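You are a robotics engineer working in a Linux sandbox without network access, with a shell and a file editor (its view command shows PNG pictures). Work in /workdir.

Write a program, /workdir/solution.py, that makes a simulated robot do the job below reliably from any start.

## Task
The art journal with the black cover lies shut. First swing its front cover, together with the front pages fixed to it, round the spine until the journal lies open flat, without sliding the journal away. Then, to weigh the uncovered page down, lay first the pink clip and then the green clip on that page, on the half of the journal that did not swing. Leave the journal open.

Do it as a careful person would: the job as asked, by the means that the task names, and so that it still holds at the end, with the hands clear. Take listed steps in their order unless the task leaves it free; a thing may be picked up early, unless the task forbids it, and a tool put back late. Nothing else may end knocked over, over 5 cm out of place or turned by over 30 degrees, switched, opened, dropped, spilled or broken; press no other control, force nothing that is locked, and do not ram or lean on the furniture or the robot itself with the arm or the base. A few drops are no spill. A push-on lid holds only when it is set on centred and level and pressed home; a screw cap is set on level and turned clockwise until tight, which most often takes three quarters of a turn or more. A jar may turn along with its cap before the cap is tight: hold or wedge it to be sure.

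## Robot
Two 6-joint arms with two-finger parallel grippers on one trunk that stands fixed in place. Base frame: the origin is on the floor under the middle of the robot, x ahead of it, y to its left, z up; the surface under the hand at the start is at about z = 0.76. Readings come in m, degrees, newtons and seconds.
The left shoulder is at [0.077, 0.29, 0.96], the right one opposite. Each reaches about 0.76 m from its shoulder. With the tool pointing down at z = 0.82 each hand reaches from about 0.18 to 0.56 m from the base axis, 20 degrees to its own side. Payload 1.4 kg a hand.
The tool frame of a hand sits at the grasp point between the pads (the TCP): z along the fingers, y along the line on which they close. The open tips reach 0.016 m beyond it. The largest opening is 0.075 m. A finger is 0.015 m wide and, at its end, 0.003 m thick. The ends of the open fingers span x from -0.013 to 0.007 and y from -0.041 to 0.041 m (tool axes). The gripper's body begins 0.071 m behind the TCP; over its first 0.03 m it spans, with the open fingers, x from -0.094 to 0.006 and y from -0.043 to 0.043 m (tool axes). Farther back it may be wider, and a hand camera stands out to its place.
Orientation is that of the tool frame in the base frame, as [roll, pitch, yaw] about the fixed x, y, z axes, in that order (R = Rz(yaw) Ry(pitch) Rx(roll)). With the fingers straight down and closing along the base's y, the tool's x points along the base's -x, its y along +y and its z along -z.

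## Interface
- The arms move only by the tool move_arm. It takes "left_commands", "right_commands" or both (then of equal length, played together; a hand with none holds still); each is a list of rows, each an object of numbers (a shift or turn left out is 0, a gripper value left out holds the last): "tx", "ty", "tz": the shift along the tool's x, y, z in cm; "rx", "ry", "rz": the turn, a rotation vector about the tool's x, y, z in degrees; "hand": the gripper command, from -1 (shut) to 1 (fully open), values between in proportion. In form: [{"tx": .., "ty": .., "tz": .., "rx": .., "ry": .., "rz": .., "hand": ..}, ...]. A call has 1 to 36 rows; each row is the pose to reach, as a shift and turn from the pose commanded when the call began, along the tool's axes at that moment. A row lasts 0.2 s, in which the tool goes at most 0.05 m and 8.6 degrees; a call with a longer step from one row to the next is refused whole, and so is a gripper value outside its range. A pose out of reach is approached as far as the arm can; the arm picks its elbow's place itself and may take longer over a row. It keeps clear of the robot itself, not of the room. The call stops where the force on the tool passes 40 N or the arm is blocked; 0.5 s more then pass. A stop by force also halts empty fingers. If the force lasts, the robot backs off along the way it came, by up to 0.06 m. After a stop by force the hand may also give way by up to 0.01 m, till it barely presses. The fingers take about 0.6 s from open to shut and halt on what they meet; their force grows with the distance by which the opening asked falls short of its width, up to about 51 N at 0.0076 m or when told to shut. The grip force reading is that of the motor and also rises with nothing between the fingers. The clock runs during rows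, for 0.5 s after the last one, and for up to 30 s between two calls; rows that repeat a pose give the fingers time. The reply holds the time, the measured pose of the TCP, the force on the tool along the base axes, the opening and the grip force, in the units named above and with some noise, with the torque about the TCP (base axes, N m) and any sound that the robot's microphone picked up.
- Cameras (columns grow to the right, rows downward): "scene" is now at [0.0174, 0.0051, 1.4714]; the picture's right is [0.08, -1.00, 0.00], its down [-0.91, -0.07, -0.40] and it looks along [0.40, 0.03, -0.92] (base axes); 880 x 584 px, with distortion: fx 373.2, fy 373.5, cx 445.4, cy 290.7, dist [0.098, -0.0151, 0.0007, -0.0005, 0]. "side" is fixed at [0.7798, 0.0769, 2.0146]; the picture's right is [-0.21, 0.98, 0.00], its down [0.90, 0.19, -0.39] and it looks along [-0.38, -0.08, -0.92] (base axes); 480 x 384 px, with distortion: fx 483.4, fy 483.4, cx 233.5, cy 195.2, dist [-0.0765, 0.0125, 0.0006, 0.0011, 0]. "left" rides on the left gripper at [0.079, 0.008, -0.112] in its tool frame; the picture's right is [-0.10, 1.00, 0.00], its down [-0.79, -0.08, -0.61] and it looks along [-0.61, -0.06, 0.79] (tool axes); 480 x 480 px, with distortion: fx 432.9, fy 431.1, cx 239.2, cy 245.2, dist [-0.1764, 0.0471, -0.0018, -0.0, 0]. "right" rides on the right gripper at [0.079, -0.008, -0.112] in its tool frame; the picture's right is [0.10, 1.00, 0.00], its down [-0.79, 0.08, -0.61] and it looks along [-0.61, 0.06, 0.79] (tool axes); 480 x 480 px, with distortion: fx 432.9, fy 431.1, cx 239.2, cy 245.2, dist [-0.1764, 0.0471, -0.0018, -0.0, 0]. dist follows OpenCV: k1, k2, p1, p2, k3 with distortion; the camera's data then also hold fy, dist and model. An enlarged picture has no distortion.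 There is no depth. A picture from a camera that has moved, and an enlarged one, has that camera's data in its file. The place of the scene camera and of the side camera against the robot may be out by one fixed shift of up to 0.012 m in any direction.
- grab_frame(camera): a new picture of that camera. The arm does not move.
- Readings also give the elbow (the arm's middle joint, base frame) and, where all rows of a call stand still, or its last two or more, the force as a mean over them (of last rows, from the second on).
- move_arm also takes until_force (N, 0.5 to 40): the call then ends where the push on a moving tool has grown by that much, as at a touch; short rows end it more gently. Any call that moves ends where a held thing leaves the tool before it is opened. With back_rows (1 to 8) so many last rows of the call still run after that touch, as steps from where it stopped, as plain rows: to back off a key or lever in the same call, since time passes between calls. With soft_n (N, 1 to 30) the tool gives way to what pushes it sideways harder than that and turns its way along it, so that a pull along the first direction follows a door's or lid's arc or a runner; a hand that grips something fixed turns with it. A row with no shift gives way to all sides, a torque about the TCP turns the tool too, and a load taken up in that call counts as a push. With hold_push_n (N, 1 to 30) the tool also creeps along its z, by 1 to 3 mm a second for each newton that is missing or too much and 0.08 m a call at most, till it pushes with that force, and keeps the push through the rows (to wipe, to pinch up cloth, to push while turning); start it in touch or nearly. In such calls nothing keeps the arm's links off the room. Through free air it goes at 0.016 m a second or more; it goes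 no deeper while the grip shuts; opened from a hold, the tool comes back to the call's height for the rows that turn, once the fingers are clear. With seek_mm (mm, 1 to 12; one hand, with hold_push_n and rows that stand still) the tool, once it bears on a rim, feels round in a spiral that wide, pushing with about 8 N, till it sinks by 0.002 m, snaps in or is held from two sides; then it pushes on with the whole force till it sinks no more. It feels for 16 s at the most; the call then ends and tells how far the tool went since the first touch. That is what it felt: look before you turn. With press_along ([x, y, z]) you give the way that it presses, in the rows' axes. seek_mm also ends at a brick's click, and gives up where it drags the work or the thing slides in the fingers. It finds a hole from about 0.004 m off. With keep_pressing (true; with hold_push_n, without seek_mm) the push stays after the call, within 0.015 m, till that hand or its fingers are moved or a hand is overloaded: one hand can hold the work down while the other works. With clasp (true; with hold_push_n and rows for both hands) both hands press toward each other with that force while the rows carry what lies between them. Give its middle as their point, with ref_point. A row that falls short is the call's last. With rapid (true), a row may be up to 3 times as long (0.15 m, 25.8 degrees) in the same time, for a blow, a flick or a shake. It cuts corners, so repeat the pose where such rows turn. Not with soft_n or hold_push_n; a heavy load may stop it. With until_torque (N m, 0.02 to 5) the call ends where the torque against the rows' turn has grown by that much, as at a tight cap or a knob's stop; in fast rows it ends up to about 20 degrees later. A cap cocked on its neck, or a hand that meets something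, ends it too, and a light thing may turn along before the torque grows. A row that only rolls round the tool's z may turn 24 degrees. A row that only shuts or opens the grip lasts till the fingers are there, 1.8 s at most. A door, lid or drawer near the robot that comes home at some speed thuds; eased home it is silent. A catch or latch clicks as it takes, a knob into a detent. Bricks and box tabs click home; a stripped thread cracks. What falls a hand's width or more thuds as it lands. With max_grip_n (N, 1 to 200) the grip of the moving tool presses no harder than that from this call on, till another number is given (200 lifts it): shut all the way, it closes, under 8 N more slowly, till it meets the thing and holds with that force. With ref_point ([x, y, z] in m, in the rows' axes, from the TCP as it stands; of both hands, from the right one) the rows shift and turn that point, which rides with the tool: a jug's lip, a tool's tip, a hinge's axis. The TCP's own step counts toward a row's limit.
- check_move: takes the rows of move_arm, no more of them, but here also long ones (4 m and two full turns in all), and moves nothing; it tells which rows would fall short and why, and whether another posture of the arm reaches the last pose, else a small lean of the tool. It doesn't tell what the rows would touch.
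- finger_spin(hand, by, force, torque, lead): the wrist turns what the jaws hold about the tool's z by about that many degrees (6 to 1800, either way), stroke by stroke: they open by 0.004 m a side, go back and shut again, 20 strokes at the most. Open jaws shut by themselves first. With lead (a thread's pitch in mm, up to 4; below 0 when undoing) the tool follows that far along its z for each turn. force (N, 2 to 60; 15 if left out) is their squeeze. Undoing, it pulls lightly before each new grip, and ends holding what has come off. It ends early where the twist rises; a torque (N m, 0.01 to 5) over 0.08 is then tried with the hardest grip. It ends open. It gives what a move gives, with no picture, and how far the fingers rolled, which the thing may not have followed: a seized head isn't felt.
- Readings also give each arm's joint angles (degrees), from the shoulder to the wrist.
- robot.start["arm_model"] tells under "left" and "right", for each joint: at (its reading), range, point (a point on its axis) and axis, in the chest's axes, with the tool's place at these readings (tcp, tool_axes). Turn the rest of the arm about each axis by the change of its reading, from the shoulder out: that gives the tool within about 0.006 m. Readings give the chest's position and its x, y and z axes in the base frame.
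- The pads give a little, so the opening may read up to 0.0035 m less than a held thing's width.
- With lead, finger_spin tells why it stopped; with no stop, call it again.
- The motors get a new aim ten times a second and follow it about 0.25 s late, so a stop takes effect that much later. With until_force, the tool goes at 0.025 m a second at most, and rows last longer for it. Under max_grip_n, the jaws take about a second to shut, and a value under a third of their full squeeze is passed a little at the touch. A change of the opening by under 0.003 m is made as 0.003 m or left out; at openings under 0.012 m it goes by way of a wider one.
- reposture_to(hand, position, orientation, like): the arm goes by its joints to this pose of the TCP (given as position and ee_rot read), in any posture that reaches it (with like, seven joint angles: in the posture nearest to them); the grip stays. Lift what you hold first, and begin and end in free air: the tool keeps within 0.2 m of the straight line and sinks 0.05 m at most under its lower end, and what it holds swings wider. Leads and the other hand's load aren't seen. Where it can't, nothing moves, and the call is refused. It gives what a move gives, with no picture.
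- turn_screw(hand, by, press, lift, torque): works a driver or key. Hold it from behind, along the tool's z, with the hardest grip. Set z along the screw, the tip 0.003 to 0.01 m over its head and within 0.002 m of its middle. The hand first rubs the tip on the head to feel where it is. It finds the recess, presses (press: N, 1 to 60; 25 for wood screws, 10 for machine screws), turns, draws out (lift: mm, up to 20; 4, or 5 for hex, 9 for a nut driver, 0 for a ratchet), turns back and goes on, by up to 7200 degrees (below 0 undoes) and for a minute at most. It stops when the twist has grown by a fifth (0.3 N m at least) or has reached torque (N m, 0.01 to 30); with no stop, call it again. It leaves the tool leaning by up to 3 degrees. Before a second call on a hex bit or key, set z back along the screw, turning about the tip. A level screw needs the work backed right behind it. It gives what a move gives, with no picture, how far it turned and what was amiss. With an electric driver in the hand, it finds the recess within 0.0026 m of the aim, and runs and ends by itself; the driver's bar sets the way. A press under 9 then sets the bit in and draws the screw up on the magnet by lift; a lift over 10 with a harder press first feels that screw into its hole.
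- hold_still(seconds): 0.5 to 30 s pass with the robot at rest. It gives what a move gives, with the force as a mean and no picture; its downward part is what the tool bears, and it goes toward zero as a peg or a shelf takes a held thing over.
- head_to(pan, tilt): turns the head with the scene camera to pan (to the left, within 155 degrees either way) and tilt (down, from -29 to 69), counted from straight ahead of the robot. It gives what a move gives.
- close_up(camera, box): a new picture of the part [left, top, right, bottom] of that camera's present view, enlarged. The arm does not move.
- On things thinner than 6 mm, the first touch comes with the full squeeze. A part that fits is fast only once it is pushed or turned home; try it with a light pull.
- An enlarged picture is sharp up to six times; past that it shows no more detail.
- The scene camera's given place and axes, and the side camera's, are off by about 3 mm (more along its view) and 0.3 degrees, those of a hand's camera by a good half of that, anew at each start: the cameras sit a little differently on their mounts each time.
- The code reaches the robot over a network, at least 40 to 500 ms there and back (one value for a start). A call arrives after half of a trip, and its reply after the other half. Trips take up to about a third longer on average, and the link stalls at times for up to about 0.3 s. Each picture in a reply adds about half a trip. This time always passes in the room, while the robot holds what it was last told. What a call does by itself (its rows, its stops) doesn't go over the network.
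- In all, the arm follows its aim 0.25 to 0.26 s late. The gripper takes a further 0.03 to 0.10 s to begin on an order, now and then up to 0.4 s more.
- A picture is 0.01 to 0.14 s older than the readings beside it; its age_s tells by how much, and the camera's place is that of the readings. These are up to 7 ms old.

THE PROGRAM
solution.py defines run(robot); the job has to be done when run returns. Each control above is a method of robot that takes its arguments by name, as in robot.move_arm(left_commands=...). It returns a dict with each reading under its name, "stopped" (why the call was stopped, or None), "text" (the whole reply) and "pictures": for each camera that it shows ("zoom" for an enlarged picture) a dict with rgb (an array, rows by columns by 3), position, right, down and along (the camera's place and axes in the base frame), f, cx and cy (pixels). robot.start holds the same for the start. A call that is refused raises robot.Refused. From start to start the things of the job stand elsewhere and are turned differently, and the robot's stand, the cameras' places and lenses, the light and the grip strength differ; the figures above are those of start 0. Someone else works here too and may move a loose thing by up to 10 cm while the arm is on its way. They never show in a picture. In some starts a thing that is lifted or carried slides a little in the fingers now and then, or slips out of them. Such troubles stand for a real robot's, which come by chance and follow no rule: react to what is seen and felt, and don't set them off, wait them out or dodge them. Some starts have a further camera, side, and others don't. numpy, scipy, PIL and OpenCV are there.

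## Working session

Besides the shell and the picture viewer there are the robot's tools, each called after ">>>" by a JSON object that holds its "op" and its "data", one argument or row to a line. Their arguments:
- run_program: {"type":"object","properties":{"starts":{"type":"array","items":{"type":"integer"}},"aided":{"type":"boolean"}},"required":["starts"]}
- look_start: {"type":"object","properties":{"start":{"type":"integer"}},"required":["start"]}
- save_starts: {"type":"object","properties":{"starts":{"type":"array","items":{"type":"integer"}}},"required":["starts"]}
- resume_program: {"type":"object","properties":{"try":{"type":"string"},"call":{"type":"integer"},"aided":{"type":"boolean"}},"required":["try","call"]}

Start 0 reads:
time: 0.0
left_position: [0.3073, 0.1264, 1.0056]
left_ee_rot: [-179.4, 0.0, 179.7]
left_wrist_force: [-0.5, 0.0, 0.4]
left_moment: [0.02, 0.0, -0.01]
left_width: 0.0749
left_gripper_force: 0.0
left_joint angles: [30.6, 14.8, 0.0, 81.9, 82.9, 89.5, 30.3]
left_elbow: [0.1351, 0.255, 1.2151]
right_position: [0.3038, -0.1398, 1.0055]
right_ee_rot: [-179.9, 0.5, -179.7]
right_wrist_force: [-0.4, 0.3, 0.2]
right_moment: [-0.01, 0.02, -0.01]
right_width: 0.0749
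right_gripper_force: 0.0
right_joint angles: [29.3, 12.5, 0.0, 84.8, 82.3, 90.3, 29.0]
right_elbow: [0.128, -0.262, 1.2181]
chest position: [-0.0001, 0.0001, 0.96]
chest axes: [[1.0, 0.0002, 0.0], [-0.0002, 1.0, 0.0], [0.0, 0.0, 1.0]]
head pan, tilt: [4.6, 66.5]
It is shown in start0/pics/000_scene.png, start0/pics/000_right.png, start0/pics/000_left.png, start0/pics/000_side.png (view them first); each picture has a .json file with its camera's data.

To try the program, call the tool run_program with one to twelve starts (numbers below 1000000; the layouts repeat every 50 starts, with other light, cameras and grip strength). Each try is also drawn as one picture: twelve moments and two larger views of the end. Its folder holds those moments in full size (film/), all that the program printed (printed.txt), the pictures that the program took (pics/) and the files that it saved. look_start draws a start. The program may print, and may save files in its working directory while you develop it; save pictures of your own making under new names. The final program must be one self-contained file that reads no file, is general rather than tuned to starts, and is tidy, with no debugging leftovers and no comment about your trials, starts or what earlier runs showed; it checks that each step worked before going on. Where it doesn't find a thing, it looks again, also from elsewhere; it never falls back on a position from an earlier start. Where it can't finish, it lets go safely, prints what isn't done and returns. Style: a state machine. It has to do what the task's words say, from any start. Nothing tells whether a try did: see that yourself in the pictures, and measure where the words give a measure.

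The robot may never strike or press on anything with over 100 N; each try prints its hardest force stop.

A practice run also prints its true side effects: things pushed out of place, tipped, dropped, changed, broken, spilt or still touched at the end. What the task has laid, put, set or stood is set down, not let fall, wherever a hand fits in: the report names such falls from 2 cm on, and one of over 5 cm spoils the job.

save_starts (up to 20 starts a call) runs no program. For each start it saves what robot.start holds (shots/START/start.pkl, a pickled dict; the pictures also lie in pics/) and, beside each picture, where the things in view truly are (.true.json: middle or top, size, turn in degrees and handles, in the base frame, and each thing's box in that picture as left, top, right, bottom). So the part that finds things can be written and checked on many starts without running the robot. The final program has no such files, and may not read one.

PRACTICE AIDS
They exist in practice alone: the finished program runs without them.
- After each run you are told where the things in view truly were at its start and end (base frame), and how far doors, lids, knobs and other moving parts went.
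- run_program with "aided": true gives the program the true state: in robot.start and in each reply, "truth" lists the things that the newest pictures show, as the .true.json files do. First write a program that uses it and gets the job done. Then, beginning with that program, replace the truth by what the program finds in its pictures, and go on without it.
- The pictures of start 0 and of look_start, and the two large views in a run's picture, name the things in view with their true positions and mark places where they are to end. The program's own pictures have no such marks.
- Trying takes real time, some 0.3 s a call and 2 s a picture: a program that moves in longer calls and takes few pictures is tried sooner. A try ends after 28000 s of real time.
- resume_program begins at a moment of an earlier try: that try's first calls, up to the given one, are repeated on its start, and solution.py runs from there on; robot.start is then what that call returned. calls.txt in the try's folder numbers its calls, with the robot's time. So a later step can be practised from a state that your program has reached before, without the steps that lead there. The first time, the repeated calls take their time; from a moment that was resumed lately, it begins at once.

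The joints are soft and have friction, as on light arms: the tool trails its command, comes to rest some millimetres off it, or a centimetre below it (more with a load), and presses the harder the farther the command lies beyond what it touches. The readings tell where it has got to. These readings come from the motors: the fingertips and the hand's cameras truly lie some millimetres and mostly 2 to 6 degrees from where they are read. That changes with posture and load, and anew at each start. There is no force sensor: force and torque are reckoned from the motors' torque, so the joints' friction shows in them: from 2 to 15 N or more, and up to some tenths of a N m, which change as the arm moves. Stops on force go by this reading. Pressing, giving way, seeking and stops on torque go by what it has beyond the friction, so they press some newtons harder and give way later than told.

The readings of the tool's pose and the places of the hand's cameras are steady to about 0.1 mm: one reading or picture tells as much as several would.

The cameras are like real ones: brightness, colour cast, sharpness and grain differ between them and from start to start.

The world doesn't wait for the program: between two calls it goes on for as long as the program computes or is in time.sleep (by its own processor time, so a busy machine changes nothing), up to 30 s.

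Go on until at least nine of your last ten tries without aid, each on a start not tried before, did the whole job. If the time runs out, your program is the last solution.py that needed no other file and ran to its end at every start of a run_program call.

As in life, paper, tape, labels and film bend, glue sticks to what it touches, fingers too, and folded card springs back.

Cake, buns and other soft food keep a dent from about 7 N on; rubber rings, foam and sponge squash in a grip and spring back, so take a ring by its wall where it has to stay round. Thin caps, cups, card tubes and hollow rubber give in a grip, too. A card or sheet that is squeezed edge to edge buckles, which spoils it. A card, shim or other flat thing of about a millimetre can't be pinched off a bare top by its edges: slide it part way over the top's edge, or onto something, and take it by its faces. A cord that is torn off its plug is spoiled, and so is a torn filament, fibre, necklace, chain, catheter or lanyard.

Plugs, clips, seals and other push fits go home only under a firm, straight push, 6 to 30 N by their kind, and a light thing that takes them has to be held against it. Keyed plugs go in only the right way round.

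```bash
cd /workdir; ls -laR . | head -50; for f in start0/pics/*.json; do echo $f; cat $f; echo; done; nproc; free -g; python3 -V; pip list 2>/dev/null
```

```text
.:
total 16
drwxr-xr-x  4 agent agent 4096 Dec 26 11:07 .
drwxr-xr-x 22 root  root  4096 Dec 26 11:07 ..
drwxr-xr-x  2 agent agent 4096 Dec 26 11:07 pics
drwxr-xr-x  3 agent agent 4096 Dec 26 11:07 start0

./pics:
total 8
drwxr-xr-x 2 agent agent 4096 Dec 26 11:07 .
drwxr-xr-x 4 agent agent 4096 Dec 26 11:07 ..

./start0:
total 12
drwxr-xr-x 3 agent agent 4096 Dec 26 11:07 .
drwxr-xr-x 4 agent agent 4096 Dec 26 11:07 ..
drwxr-xr-x 2 agent agent 4096 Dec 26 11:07 pics

./start0/pics:
total 1620
drwxr-xr-x 2 agent agent   4096 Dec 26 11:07 .
drwxr-xr-x 3 agent agent   4096 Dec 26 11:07 ..
-rw-r--r-- 1 agent agent    277 Jan  1  1970 000_left.json
-rw-r--r-- 1 agent agent 320258 Jan  1  1970 000_left.png
-rw-r--r-- 1 agent agent    276 Jan  1  1970 000_right.json
-rw-r--r-- 1 agent agent 342866 Jan  1  1970 000_right.png
-rw-r--r-- 1 agent agent    275 Jan  1  1970 000_scene.json
-rw-r--r-- 1 agent agent 677508 Jan  1  1970 000_scene.png
-rw-r--r-- 1 agent agent    274 Jan  1  1970 000_side.json
-rw-r--r-- 1 agent agent 282648 Jan  1  1970 000_side.png
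start0/pics/000_left.json
{"position": [0.2281, 0.1356, 1.1171], "right": [0.1034, 0.9945, -0.0133], "down": [0.7871, -0.0736, 0.6124], "along": [0.6081, -0.0737, -0.7904], "f": 432.9, "cx": 239.2, "cy": 245.2, "fy": 431.1, "dist": [-0.1764, 0.0471, -0.0018, -0.0, 0], "model": "radial", "age_s": 0.044}
start0/pics/000_right.json
{"position": [0.2227, -0.1473, 1.1167], "right": [-0.1013, 0.9948, -0.0054], "down": [0.7823, 0.083, 0.6173], "along": [0.6146, 0.0584, -0.7867], "f": 432.9, "cx": 239.2, "cy": 245.2, "fy": 431.1, "dist": [-0.1764, 0.0471, -0.0018, -0.0, 0], "model": "radial", "age_s": 0.054}
start0/pics/000_scene.json
{"position": [0.0174, 0.0051, 1.4714], "right": [0.0797, -0.9968, 0.0], "down": [-0.9142, -0.0731, -0.3987], "along": [0.3974, 0.0318, -0.9171], "f": 373.2, "cx": 445.4, "cy": 290.7, "fy": 373.5, "dist": [0.098, -0.0151, 0.0007, -0.0005, 0], "model": "radial", "age_s": 0.04}
start0/pics/000_side.json
{"position": [0.7798, 0.0769, 2.0146], "right": [-0.2112, 0.9774, 0.0], "down": [0.8987, 0.1942, -0.3931], "along": [-0.3842, -0.083, -0.9195], "f": 483.4, "cx": 233.5, "cy": 195.2, "fy": 483.4, "dist": [-0.0765, 0.0125, 0.0006, 0.0011, 0], "model": "radial", "age_s": 0.08}
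2
               total        used        free      shared  buff/cache   available
Mem:               3           0           3           0           0           3
Swap:              0           0           0
Python 3.13.15
```

View /workdir/start0/pics/000_scene.png

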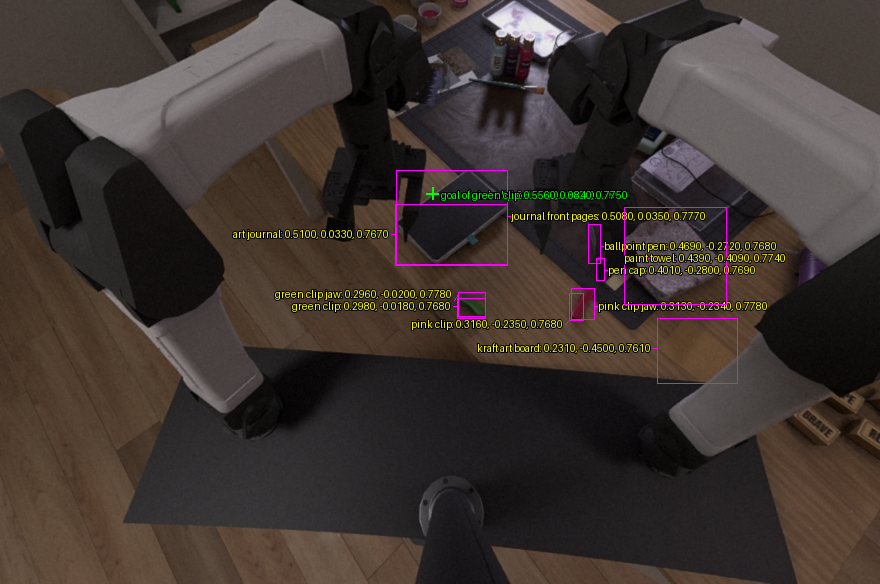

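View /workdir/start0/pics/000_right.png

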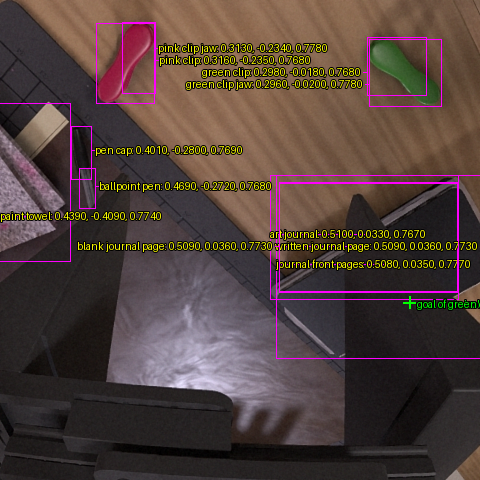

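View /workdir/start0/pics/000_left.png

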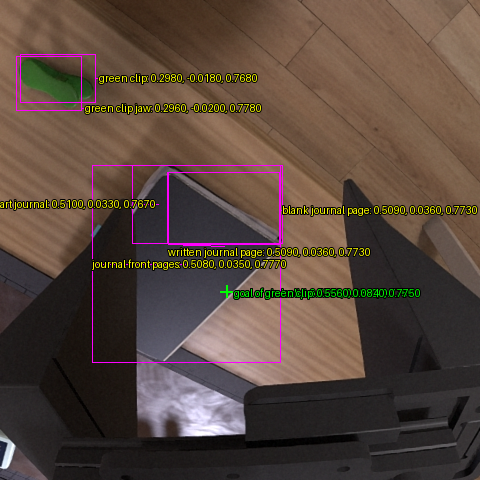

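View /workdir/start0/pics/000_side.png

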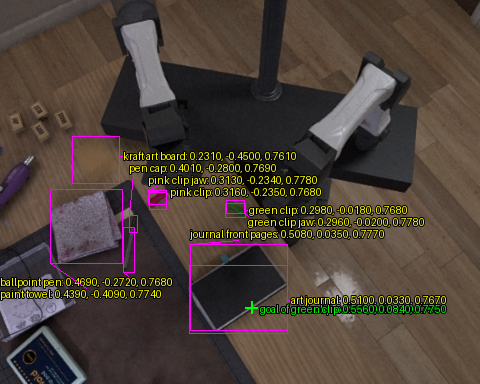

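>>> {"op": "save_starts", "data": {
  "starts": [0,1,2,3,4,5,6,7,8,9,10,11,12,13,14,15,16,17,18,19]
}}

```text
shots/0: start.pkl, pics/000_scene.true.json, pics/000_right.true.json, pics/000_left.true.json, pics/000_side.true.json
shots/1: start.pkl, pics/000_scene.true.json, pics/000_right.true.json, pics/000_left.true.json, pics/000_side.true.json
shots/2: start.pkl, pics/000_scene.true.json, pics/000_right.true.json, pics/000_left.true.json, pics/000_side.true.json
shots/3: start.pkl, pics/000_scene.true.json, pics/000_right.true.json, pics/000_left.true.json, pics/000_side.true.json
shots/4: start.pkl, pics/000_scene.true.json, pics/000_right.true.json, pics/000_left.true.json, pics/000_side.true.json
shots/5: start.pkl, pics/000_scene.true.json, pics/000_right.true.json, pics/000_left.true.json, pics/000_side.true.json
shots/6: start.pkl, pics/000_scene.true.json, pics/000_right.true.json, pics/000_left.true.json, pics/000_side.true.json
shots/7: start.pkl, pics/000_scene.true.json, pics/000_right.true.json, pics/000_left.true.json, pics/000_side.true.json
shots/8: start.pkl, pics/000_scene.true.json, pics/000_right.true.json, pics/000_left.true.json, pics/000_side.true.json
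shots/9: start.pkl, pics/000_scene.true.json, pics/000_right.true.json, pics/000_left.true.json, pics/000_side.true.json
shots/10: start.pkl, pics/000_scene.true.json, pics/000_right.true.json, pics/000_left.true.json, pics/000_side.true.json
shots/11: start.pkl, pics/000_scene.true.json, pics/000_right.true.json, pics/000_left.true.json, pics/000_side.true.json
shots/12: start.pkl, pics/000_scene.true.json, pics/000_right.true.json, pics/000_left.true.json, pics/000_side.true.json
shots/13: start.pkl, pics/000_scene.true.json, pics/000_right.true.json, pics/000_left.true.json, pics/000_side.true.json
shots/14: start.pkl, pics/000_scene.true.json, pics/000_right.true.json, pics/000_left.true.json, pics/000_side.true.json
shots/15: start.pkl, pics/000_scene.true.json, pics/000_right.true.json, pics/000_left.true.json, pics/000_side.true.json
shots/16: start.pkl, pics/000_scene.true.json, pics/000_right.true.json, pics/000_left.true.json, pics/000_side.true.json
shots/17: start.pkl, pics/000_scene.true.json, pics/000_right.true.json, pics/000_left.true.json, pics/000_side.true.json
shots/18: start.pkl, pics/000_scene.true.json, pics/000_right.true.json, pics/000_left.true.json, pics/000_side.true.json
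shots/19: start.pkl, pics/000_scene.true.json, pics/000_right.true.json, pics/000_left.true.json, pics/000_side.true.json
```

>>> {"op": "save_starts", "data": {
  "starts": [20,21,22,23,24,25,26,27,28,29]
}}

```text
shots/20: start.pkl, pics/000_scene.true.json, pics/000_right.true.json, pics/000_left.true.json, pics/000_side.true.json
shots/21: start.pkl, pics/000_scene.true.json, pics/000_right.true.json, pics/000_left.true.json, pics/000_side.true.json
shots/22: start.pkl, pics/000_scene.true.json, pics/000_right.true.json, pics/000_left.true.json, pics/000_side.true.json
shots/23: start.pkl, pics/000_scene.true.json, pics/000_right.true.json, pics/000_left.true.json, pics/000_side.true.json
shots/24: start.pkl, pics/000_scene.true.json, pics/000_right.true.json, pics/000_left.true.json, pics/000_side.true.json
shots/25: start.pkl, pics/000_scene.true.json, pics/000_right.true.json, pics/000_left.true.json, pics/000_side.true.json
shots/26: start.pkl, pics/000_scene.true.json, pics/000_right.true.json, pics/000_left.true.json, pics/000_side.true.json
shots/27: start.pkl, pics/000_scene.true.json, pics/000_right.true.json, pics/000_left.true.json, pics/000_side.true.json
shots/28: start.pkl, pics/000_scene.true.json, pics/000_right.true.json, pics/000_left.true.json, pics/000_side.true.json
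shots/29: start.pkl, pics/000_scene.true.json, pics/000_right.true.json, pics/000_left.true.json, pics/000_side.true.json
```

```bash
cd /workdir; ls -R shots/0; cat shots/0/pics/000_scene.true.json; echo; cat shots/0/pics/000_left.true.json; python3 -c "
import pickle
s=pickle.load(open('shots/0/start.pkl','rb'))
for k,v in s.items():
    if k=='pictures':
        for c,p in v.items(): print(c,{a:(b.shape if a=='rgb' else b) for a,b in p.items()})
    else: print(k,repr(v))
"; python3 -c "
import numpy, scipy, cv2, PIL; print(numpy.__version__, scipy.__version__, cv2.__version__, PIL.__version__)
import pkgutil; print([m.name for m in pkgutil.iter_modules() if 'site-packages' in m.module_finder.path])"
```

```text
shots/0:
pics
start.pkl

shots/0/pics:
000_left.json
000_left.png
000_left.true.json
000_right.json
000_right.png
000_right.true.json
000_scene.json
000_scene.png
000_scene.true.json
000_side.json
000_side.png
000_side.true.json
{"time_s": 0.0, "things": [{"name": "journal front pages", "centre": [0.508, 0.035, 0.777], "handles": [[0.427, 0.023, 0.776]], "moves": "turns", "axis": [-0.72, 0.7, -0.02], "pivot": [0.556, 0.084, 0.774], "now": -0.0, "shut_open": [0.0, 183.0], "box": [396, 170, 507, 264]}, {"name": "pink clip", "centre": [0.316, -0.235, 0.768], "size": [0.062, 0.018, 0.016], "yaw": 152.0, "tilt": 0, "foot_top_z": [0.76, 0.776], "box": [569, 293, 583, 320]}, {"name": "art journal", "centre": [0.51, 0.033, 0.767], "size": [0.137, 0.22, 0.011], "yaw": -134.0, "tilt": 1, "foot_top_z": [0.76, 0.774], "box": [395, 204, 507, 265]}, {"name": "green clip", "centre": [0.298, -0.018, 0.768], "size": [0.062, 0.018, 0.016], "yaw": -119.0, "tilt": 0, "foot_top_z": [0.76, 0.776], "box": [457, 298, 485, 318]}, {"name": "pink clip jaw", "centre": [0.313, -0.234, 0.778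], "handles": [[0.334, -0.245, 0.79]], "moves": "turns", "axis": [0.47, 0.88, 0.0], "pivot": [0.321, -0.238, 0.775], "now": -0.0, "shut_open": [0.0, 34.0], "box": [571, 288, 594, 319]}, {"name": "green clip jaw", "centre": [0.296, -0.02, 0.778], "handles": [[0.307, 0.0, 0.79]], "moves": "turns", "axis": [-0.88, 0.48, 0.0], "pivot": [0.301, -0.012, 0.775], "now": -0.0, "shut_open": [0.0, 34.0], "box": [458, 292, 485, 316]}, {"name": "pen cap", "centre": [0.401, -0.28, 0.769], "size": [0.011, 0.013, 0.049], "yaw": -175.0, "tilt": 89, "foot_top_z": [0.763, 0.775], "box": [596, 258, 604, 280]}, {"name": "ballpoint pen", "centre": [0.469, -0.272, 0.768], "size": [0.007, 0.008, 0.144], "yaw": -175.0, "tilt": 89, "foot_top_z": [0.763, 0.773], "box": [588, 224, 600, 263]}, {"name": "written journal page", "centre": [0.509, 0.036, 0.773], "handles": [[0.413, 0.038, 0.772]], "moves": "turns", "axis": [-0.72, 0.7, -0.02], "pivot": [0.556, 0.084, 0.774], "now": -0.0, "shut_open": [0.0, 181.0]}, {"name": "blank journal page", "centre": [0.509, 0.036, 0.773], "handles": [[0.413, 0.038, 0.772]], "moves": "turns", "axis": [-0.72, 0.7, -0.02], "pivot": [0.556, 0.084, 0.774], "now": -0.0, "shut_open": [0.0, 181.0]}, {"name": "paint towel", "centre": [0.439, -0.409, 0.774], "corners": [[0.549, -0.438, 0.772], [0.47, -0.301, 0.766], [0.333, -0.384, 0.788], [0.411, -0.515, 0.765]], "top_z": 0.798, "own_corners": [[0.47, -0.301, 0.766], [0.459, -0.304, 0.772], [0.449, -0.296, 0.776], [0.474, -0.307, 0.783]], "lies_open": 0.27, "box": [624, 207, 726, 304]}, {"name": "kraft art board", "centre": [0.231, -0.45, 0.761], "size": [0.09, 0.13, 0.001], "yaw": -42.0, "tilt": 0, "foot_top_z": [0.76, 0.761], "box": [657, 318, 737, 383]}]}
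{"time_s": 0.0, "things": [{"name": "journal front pages", "centre": [0.508, 0.035, 0.777], "handles": [[0.427, 0.023, 0.776]], "moves": "turns", "axis": [-0.72, 0.7, -0.02], "pivot": [0.556, 0.084, 0.774], "now": -0.0, "shut_open": [0.0, 183.0], "box": [92, 165, 280, 362]}, {"name": "pink clip", "centre": [0.316, -0.235, 0.768], "size": [0.062, 0.018, 0.016], "yaw": 152.0, "tilt": 0, "foot_top_z": [0.76, 0.776]}, {"name": "art journal", "centre": [0.51, 0.033, 0.767], "size": [0.137, 0.22, 0.011], "yaw": -134.0, "tilt": 1, "foot_top_z": [0.76, 0.774], "box": [132, 165, 282, 243]}, {"name": "green clip", "centre": [0.298, -0.018, 0.768], "size": [0.062, 0.018, 0.016], "yaw": -119.0, "tilt": 0, "foot_top_z": [0.76, 0.776], "box": [20, 54, 95, 102]}, {"name": "pink clip jaw", "centre": [0.313, -0.234, 0.778], "handles": [[0.334, -0.245, 0.79]], "moves": "turns", "axis": [0.47, 0.88, 0.0], "pivot": [0.321, -0.238, 0.775], "now": -0.0, "shut_open": [0.0, 34.0]}, {"name": "green clip jaw", "centre": [0.296, -0.02, 0.778], "handles": [[0.307, 0.0, 0.79]], "moves": "turns", "axis": [-0.88, 0.48, 0.0], "pivot": [0.301, -0.012, 0.775], "now": -0.0, "shut_open": [0.0, 34.0], "box": [16, 56, 81, 110]}, {"name": "pen cap", "centre": [0.401, -0.28, 0.769], "size": [0.011, 0.013, 0.049], "yaw": -175.0, "tilt": 89, "foot_top_z": [0.763, 0.775]}, {"name": "ballpoint pen", "centre": [0.469, -0.272, 0.768], "size": [0.007, 0.008, 0.144], "yaw": -175.0, "tilt": 89, "foot_top_z": [0.763, 0.773]}, {"name": "written journal page", "centre": [0.509, 0.036, 0.773], "handles": [[0.413, 0.038, 0.772]], "moves": "turns", "axis": [-0.72, 0.7, -0.02], "pivot": [0.556, 0.084, 0.774], "now": -0.0, "shut_open": [0.0, 181.0], "box": [168, 172, 280, 244]}, {"name": "blank journal page", "centre": [0.509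, 0.036, 0.773], "handles": [[0.413, 0.038, 0.772]], "moves": "turns", "axis": [-0.72, 0.7, -0.02], "pivot": [0.556, 0.084, 0.774], "now": -0.0, "shut_open": [0.0, 181.0], "box": [167, 172, 279, 243]}, {"name": "paint towel", "centre": [0.439, -0.409, 0.774], "corners": [[0.549, -0.438, 0.772], [0.47, -0.301, 0.766], [0.333, -0.384, 0.788], [0.411, -0.515, 0.765]], "top_z": 0.798, "own_corners": [[0.47, -0.301, 0.766], [0.459, -0.304, 0.772], [0.449, -0.296, 0.776], [0.474, -0.307, 0.783]], "lies_open": 0.27}, {"name": "kraft art board", "centre": [0.231, -0.45, 0.761], "size": [0.09, 0.13, 0.001], "yaw": -42.0, "tilt": 0, "foot_top_z": [0.76, 0.761]}]}stopped None
text 'time: 0.0\nleft_position: [0.3073, 0.1264, 1.0056]\nleft_ee_rot: [-179.4, 0.0, 179.7]\nleft_wrist_force: [-0.5, 0.0, 0.4]\nleft_moment: [0.02, 0.0, -0.01]\nleft_width: 0.0749\nleft_gripper_force: 0.0\nleft_joint angles: [30.6, 14.8, 0.0, 81.9, 82.9, 89.5, 30.3]\nleft_elbow: [0.1351, 0.255, 1.2151]\nright_position: [0.3038, -0.1398, 1.0055]\nright_ee_rot: [-179.9, 0.5, -179.7]\nright_wrist_force: [-0.4, 0.3, 0.2]\nright_moment: [-0.01, 0.02, -0.01]\nright_width: 0.0749\nright_gripper_force: 0.0\nright_joint angles: [29.3, 12.5, 0.0, 84.8, 82.3, 90.3, 29.0]\nright_elbow: [0.128, -0.262, 1.2181]\nchest position: [-0.0001, 0.0001, 0.96]\nchest axes: [[1.0, 0.0002, 0.0], [-0.0002, 1.0, 0.0], [0.0, 0.0, 1.0]]\nhead pan, tilt: [4.6, 66.5]'
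time 0.0
left_position [0.3073, 0.1264, 1.0056]
left_ee_rot [-179.4, 0.0, 179.7]
left_wrist_force [-0.5, 0.0, 0.4]
left_moment [0.02, 0.0, -0.01]
left_width 0.0749
left_gripper_force 0.0
left_joint angles [30.6, 14.8, 0.0, 81.9, 82.9, 89.5, 30.3]
left_elbow [0.1351, 0.255, 1.2151]
right_position [0.3038, -0.1398, 1.0055]
right_ee_rot [-179.9, 0.5, -179.7]
right_wrist_force [-0.4, 0.3, 0.2]
right_moment [-0.01, 0.02, -0.01]
right_width 0.0749
right_gripper_force 0.0
right_joint angles [29.3, 12.5, 0.0, 84.8, 82.3, 90.3, 29.0]
right_elbow [0.128, -0.262, 1.2181]
chest position [-0.0001, 0.0001, 0.96]
chest axes [[1.0, 0.0002, 0.0], [-0.0002, 1.0, 0.0], [0.0, 0.0, 1.0]]
head pan, tilt [4.6, 66.5]
scene {'position': array([0.0174, 0.0051, 1.4714]), 'right': array([ 0.0797, -0.9968,  0.    ]), 'down': array([-0.9142, -0.0731, -0.3987]), 'along': array([ 0.3974,  0.0318, -0.9171]), 'f': 373.2, 'cx': 445.4, 'cy': 290.7, 'fy': 373.5, 'dist': array([ 0.098 , -0.0151,  0.0007, -0.0005,  0.    ]), 'model': 'radial', 'age_s': 0.04, 'rgb': (584, 880, 3)}
right {'position': array([ 0.2227, -0.1473,  1.1167]), 'right': array([-0.1013,  0.9948, -0.0054]), 'down': array([0.7823, 0.083 , 0.6173]), 'along': array([ 0.6146,  0.0584, -0.7867]), 'f': 432.9, 'cx': 239.2, 'cy': 245.2, 'fy': 431.1, 'dist': array([-0.1764,  0.0471, -0.0018, -0.    ,  0.    ]), 'model': 'radial', 'age_s': 0.054, 'rgb': (480, 480, 3)}
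left {'position': array([0.2281, 0.1356, 1.1171]), 'right': array([ 0.1034,  0.9945, -0.0133]), 'down': array([ 0.7871, -0.0736,  0.6124]), 'along': array([ 0.6081, -0.0737, -0.7904]), 'f': 432.9, 'cx': 239.2, 'cy': 245.2, 'fy': 431.1, 'dist': array([-0.1764,  0.0471, -0.0018, -0.    ,  0.    ]), 'model': 'radial', 'age_s': 0.044, 'rgb': (480, 480, 3)}
side {'position': array([0.7798, 0.0769, 2.0146]), 'right': array([-0.2112,  0.9774,  0.    ]), 'down': array([ 0.8987,  0.1942, -0.3931]), 'along': array([-0.3842, -0.083 , -0.9195]), 'f': 483.4, 'cx': 233.5, 'cy': 195.2, 'fy': 483.4, 'dist': array([-0.0765,  0.0125,  0.0006,  0.0011,  0.    ]), 'model': 'radial', 'age_s': 0.08, 'rgb': (384, 480, 3)}
arm_model {'left': {'at': [30.57, 14.82, 0.0, 81.92, 82.94, 89.47, 30.3], 'range': [[-148.0, 173.0], [-88.0, 118.0], [0.0, 0.0], [2.0, 175.0], [-88.0, 88.0], [2.0, 178.0], [-118.0, 118.0]], 'point': [[0.06, 0.3, -0.0409], [0.0772, 0.2898, 0.0], [0.0772, 0.2898, 0.0], [0.1354, 0.2555, 0.2552], [0.3509, 0.1281, 0.286], [0.3853, 0.1078, 0.2123], [0.3513, 0.1275, 0.1767]], 'axis': [[0.0, 0.0, -1.0], [0.5086, 0.861, 0.0], [0.0, 0.0, 0.0], [0.5086, 0.861, 0.0], [0.5086, 0.861, 0.0], [0.861, -0.5086, 0.0056], [-0.0001, 0.0109, 0.9999]], 'slides': [False, False, False, False, False, False, False], 'tcp': [0.3073, 0.1263, 0.0457], 'tool_axes': [[-1.0, 0.0047, -0.0002], [0.0047, 0.9999, -0.0109], [0.0001, -0.0109, -0.9999]]}, 'right': {'at': [29.28, 12.55, 0.0, 84.78, 82.33, 90.34, 28.99], 'range': [[-148.0, 173.0], [-88.0, 118.0], [0.0, 0.0], [2.0, 175.0], [-88.0, 88.0], [2.0, 178.0], [-118.0, 118.0]], 'point': [[0.06, -0.3, -0.0409], [0.0774, -0.2902, 0.0], [0.0774, -0.2902, 0.0], [0.1275, -0.2621, 0.2577], [0.3461, -0.1395, 0.2859], [0.3809, -0.12, 0.2122], [0.3468, -0.1394, 0.1766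]], 'axis': [[0.0, 0.0, 1.0], [-0.4892, 0.8722, 0.0], [0.0, 0.0, 0.0], [-0.4892, 0.8722, 0.0], [-0.4892, 0.8722, 0.0], [-0.8722, -0.4891, -0.0059], [0.008, -0.0022, -1.0]], 'slides': [False, False, False, False, False, False, False], 'tcp': [0.3038, -0.1399, 0.0453], 'tool_axes': [[-1.0, -0.0052, -0.008], [-0.0051, 1.0, -0.0023], [0.008, -0.0022, -1.0]]}}
2.3.5 1.16.1 4.12.0 12.3.0
['OpenGL', 'PIL', 'absl', 'etils', 'fsspec', 'glfw', 'importlib_resources', 'mujoco', 'numpy', 'scipy', 'typing_extensions', 'zipp']
```

```bash
cd /workdir; cat > tools_list.py <<'E'
import json,pickle,sys,glob,os
import numpy as np
def truth(i):
    T={}
    for c in ['scene','left','right','side']:
        f=f'shots/{i}/pics/000_{c}.true.json'
        if os.path.exists(f):
            for t in json.load(open(f))['things']:
                T.setdefault(t['name'],t)
    return T
if __name__=='__main__':
  for i in range(50):
    if not os.path.exists(f'shots/{i}'): continue
    T=truth(i); s=pickle.load(open(f'shots/{i}/start.pkl','rb'))
    j=T['art journal'];f=T['journal front pages'];p=T['pink clip'];g=T['green clip']
    print(i,'J',j['centre'],j['size'],j['yaw'],'P',p['centre'],p['yaw'],p['size'],'G',g['centre'],g['yaw'],g['size'],list(s['pictures']),s['head pan, tilt'], s['pictures']['scene']['position'])
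E
python3 tools_list.py
```

```text
0 J [0.51, 0.033, 0.767] [0.137, 0.22, 0.011] -134.0 P [0.316, -0.235, 0.768] 152.0 [0.062, 0.018, 0.016] G [0.298, -0.018, 0.768] -119.0 [0.062, 0.018, 0.016] ['scene', 'right', 'left', 'side'] [4.6, 66.5] [0.0174 0.0051 1.4714]
1 J [0.604, 0.006, 0.767] [0.137, 0.22, 0.011] -135.0 P [0.532, -0.152, 0.768] -160.0 [0.062, 0.018, 0.016] G [0.438, -0.199, 0.768] -26.0 [0.062, 0.018, 0.016] ['scene', 'right', 'left', 'side'] [-20.9, 68.8] [ 0.0103 -0.0216  1.469 ]
2 J [0.568, -0.029, 0.767] [0.137, 0.22, 0.011] -135.0 P [0.438, -0.225, 0.768] -52.0 [0.062, 0.018, 0.016] G [0.46, -0.098, 0.768] -93.0 [0.062, 0.018, 0.016] ['scene', 'right', 'left', 'side'] [1.3, 59.8] [0.0269 0.0017 1.4795]
3 J [0.568, -0.029, 0.767] [0.137, 0.22, 0.011] -135.0 P [0.377, -0.211, 0.768] -5.0 [0.062, 0.018, 0.016] G [0.466, -0.225, 0.768] 8.0 [0.062, 0.018, 0.016] ['scene', 'right', 'left', 'side'] [-3.1, 49.6] [ 0.039  -0.0045  1.4936]
4 J [0.498, -0.029, 0.767] [0.137, 0.22, 0.011] -135.0 P [0.276, -0.105, 0.768] 115.0 [0.062, 0.018, 0.016] G [0.463, -0.158, 0.768] -70.0 [0.062, 0.018, 0.016] ['scene', 'right', 'left', 'side'] [0.7, 53.4] [3.490e-02 1.000e-03 1.488e+00]
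5 J [0.498, 0.042, 0.767] [0.137, 0.22, 0.011] -135.0 P [0.407, -0.148, 0.768] 144.0 [0.062, 0.018, 0.016] G [0.351, -0.151, 0.768] -42.0 [0.062, 0.018, 0.016] ['scene', 'right', 'left', 'side'] [-3.2, 52.1] [ 0.0363 -0.0047  1.4899]
6 J [0.604, 0.007, 0.767] [0.137, 0.22, 0.011] -135.0 P [0.371, -0.222, 0.768] -133.0 [0.062, 0.018, 0.016] G [0.411, -0.085, 0.768] 15.0 [0.062, 0.018, 0.016] ['scene', 'right', 'left', 'side'] [16.5, 57.4] [0.0268 0.0216 1.4825]
7 J [0.568, 0.042, 0.767] [0.137, 0.22, 0.011] -135.0 P [0.385, -0.037, 0.768] 147.0 [0.062, 0.018, 0.016] G [0.476, -0.148, 0.768] 170.0 [0.062, 0.018, 0.016] ['scene', 'right', 'left', 'side'] [-7.6, 61.7] [ 0.0238 -0.0092  1.4771]
8 J [0.533, 0.007, 0.767] [0.137, 0.22, 0.011] -135.0 P [0.431, -0.218, 0.768] -143.0 [0.062, 0.018, 0.016] G [0.338, -0.114, 0.768] -45.0 [0.062, 0.018, 0.016] ['scene', 'right', 'left', 'side'] [-15.7, 57.9] [ 0.0265 -0.0204  1.4818]
9 J [0.533, 0.006, 0.767] [0.137, 0.22, 0.011] -135.0 P [0.334, -0.024, 0.768] 80.0 [0.062, 0.018, 0.016] G [0.484, -0.082, 0.768] -38.0 [0.062, 0.018, 0.016] ['scene', 'right', 'left', 'side'] [3.1, 60.8] [0.0254 0.0038 1.4781]
10 J [0.538, 0.036, 0.767] [0.137, 0.22, 0.011] -133.0 P [0.313, -0.139, 0.768] 110.0 [0.062, 0.018, 0.016] G [0.391, -0.02, 0.768] -10.0 [0.062, 0.018, 0.016] ['scene', 'right', 'left', 'side'] [15.5, 63.7] [0.019  0.0181 1.4745]
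11 J [0.498, -0.029, 0.767] [0.137, 0.22, 0.011] -135.0 P [0.32, -0.057, 0.768] -96.0 [0.062, 0.018, 0.016] G [0.371, -0.224, 0.768] -175.0 [0.062, 0.018, 0.016] ['scene', 'right', 'left', 'side'] [-1.3, 66.6] [ 0.0174 -0.0015  1.4713]
12 J [0.498, 0.042, 0.767] [0.137, 0.22, 0.011] -135.0 P [0.26, -0.119, 0.768] -34.0 [0.062, 0.018, 0.016] G [0.334, -0.12, 0.768] -50.0 [0.062, 0.018, 0.016] ['scene', 'right', 'left', 'side'] [-9.3, 58.6] [ 0.0274 -0.0121  1.4809]
13 J [0.498, -0.029, 0.767] [0.137, 0.22, 0.011] -135.0 P [0.306, -0.195, 0.768] 58.0 [0.062, 0.018, 0.016] G [0.385, -0.139, 0.768] -177.0 [0.062, 0.018, 0.016] ['scene', 'right', 'left', 'side'] [10.4, 61.5] [0.0234 0.0127 1.4772]
14 J [0.533, 0.007, 0.767] [0.137, 0.22, 0.011] -135.0 P [0.447, -0.157, 0.768] 147.0 [0.062, 0.018, 0.016] G [0.363, -0.041, 0.768] -60.0 [0.062, 0.018, 0.016] ['scene', 'right', 'left', 'side'] [-7.4, 68.3] [ 0.0145 -0.0078  1.4695]
15 J [0.568, -0.029, 0.767] [0.137, 0.22, 0.011] -135.0 P [0.342, -0.264, 0.768] -138.0 [0.062, 0.018, 0.016] G [0.406, -0.172, 0.768] 55.0 [0.062, 0.018, 0.016] ['scene', 'right', 'left', 'side'] [-12.3, 56.4] [ 0.0295 -0.0165  1.4838]
16 J [0.561, -0.004, 0.767] [0.137, 0.22, 0.011] -135.0 P [0.309, -0.172, 0.768] 171.0 [0.062, 0.018, 0.016] G [0.432, -0.056, 0.768] 93.0 [0.062, 0.018, 0.016] ['scene', 'right', 'left', 'side'] [17.2, 59.2] [0.0243 0.0218 1.4801]
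17 J [0.568, -0.029, 0.767] [0.137, 0.22, 0.011] -135.0 P [0.519, -0.189, 0.77] 178.0 [0.062, 0.018, 0.016] G [0.443, -0.18, 0.768] -142.0 [0.062, 0.018, 0.016] ['scene', 'right', 'left', 'side'] [-11.1, 63.0] [ 0.0214 -0.0133  1.4755]
18 J [0.533, 0.007, 0.767] [0.137, 0.22, 0.011] -135.0 P [0.371, -0.032, 0.768] 125.0 [0.062, 0.018, 0.016] G [0.347, -0.167, 0.768] -163.0 [0.062, 0.018, 0.016] ['scene', 'right', 'left', 'side'] [-8.9, 55.7] [ 0.0312 -0.0121  1.4847]
19 J [0.538, -0.043, 0.765] [0.137, 0.22, 0.011] -132.0 P [0.436, -0.167, 0.768] 180.0 [0.062, 0.018, 0.016] G [0.348, -0.112, 0.768] -8.0 [0.062, 0.018, 0.016] ['scene', 'right', 'left', 'side'] [-0.1, 56.5] [ 3.1100e-02 -1.0000e-04  1.4838e+00]
20 J [0.533, -0.064, 0.767] [0.137, 0.22, 0.011] -135.0 P [0.3, -0.148, 0.768] 123.0 [0.062, 0.018, 0.016] G [0.371, -0.141, 0.768] 112.0 [0.062, 0.018, 0.016] ['scene', 'right', 'left', 'side'] [-3.4, 63.5] [ 0.0218 -0.004   1.4749]
21 J [0.462, 0.007, 0.767] [0.137, 0.22, 0.011] -135.0 P [0.292, -0.115, 0.768] 62.0 [0.062, 0.018, 0.016] G [0.317, -0.003, 0.768] 93.0 [0.062, 0.018, 0.016] ['scene', 'right', 'left', 'side'] [9.0, 57.1] [0.0295 0.012  1.483 ]
22 J [0.533, 0.007, 0.767] [0.137, 0.22, 0.011] -135.0 P [0.458, -0.088, 0.768] 174.0 [0.062, 0.018, 0.016] G [0.403, -0.037, 0.768] 62.0 [0.062, 0.018, 0.016] ['scene', 'right', 'left', 'side'] [-17.5, 50.8] [ 0.034  -0.0252  1.4918]
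23 J [0.568, 0.042, 0.767] [0.137, 0.22, 0.011] -135.0 P [0.339, -0.093, 0.768] 121.0 [0.062, 0.018, 0.016] G [0.532, -0.076, 0.768] -92.0 [0.062, 0.018, 0.016] ['scene', 'right', 'left', 'side'] [8.7, 56.1] [0.0308 0.0117 1.4843]
24 J [0.498, -0.029, 0.767] [0.137, 0.22, 0.011] -135.0 P [0.316, -0.226, 0.768] -151.0 [0.062, 0.018, 0.016] G [0.368, -0.088, 0.768] -92.0 [0.062, 0.018, 0.016] ['scene', 'right', 'left', 'side'] [-8.1, 64.2] [ 0.0201 -0.0094  1.474 ]
25 J [0.533, 0.007, 0.767] [0.137, 0.22, 0.011] -135.0 P [0.4, -0.101, 0.768] 41.0 [0.062, 0.018, 0.016] G [0.487, -0.158, 0.768] 26.0 [0.062, 0.018, 0.016] ['scene', 'right', 'left', 'side'] [9.1, 61.5] [0.0238 0.0112 1.4773]
26 J [0.568, 0.042, 0.767] [0.137, 0.22, 0.011] -135.0 P [0.313, -0.127, 0.768] 138.0 [0.062, 0.018, 0.016] G [0.413, -0.172, 0.768] 94.0 [0.062, 0.018, 0.016] ['scene', 'right', 'left', 'side'] [22.8, 58.4] [0.0228 0.029  1.4812]
27 J [0.533, 0.006, 0.767] [0.137, 0.22, 0.011] -135.0 P [0.407, -0.095, 0.768] -127.0 [0.062, 0.018, 0.016] G [0.501, -0.127, 0.768] 2.0 [0.062, 0.018, 0.016] ['scene', 'right', 'left', 'side'] [-17.8, 62.0] [ 0.0205 -0.0213  1.4767]
28 J [0.533, -0.064, 0.767] [0.137, 0.22, 0.011] -135.0 P [0.337, -0.201, 0.768] 28.0 [0.062, 0.018, 0.016] G [0.458, -0.191, 0.768] -86.0 [0.062, 0.018, 0.016] ['scene', 'right', 'left', 'side'] [-18.6, 65.2] [ 0.016  -0.0209  1.4728]
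29 J [0.568, 0.042, 0.767] [0.137, 0.22, 0.011] -135.0 P [0.394, -0.102, 0.768] 150.0 [0.062, 0.018, 0.016] G [0.446, -0.02, 0.768] -31.0 [0.062, 0.018, 0.016] ['scene', 'right', 'left', 'side'] [-13.2, 47.4] [ 0.0391 -0.02    1.4968]
```

```bash
cd /workdir; mkdir -p v; python3 -c "
from PIL import Image
for k in range(2):
    M=Image.new('RGB',(1760,1752))
    for n in range(6):
        M.paste(Image.open(f'shots/{k*6+n}/pics/000_scene.png'),((n%2)*880,(n//2)*584))
    M.save(f'v/m{k}.png')
"
```

```text
(no output)
```

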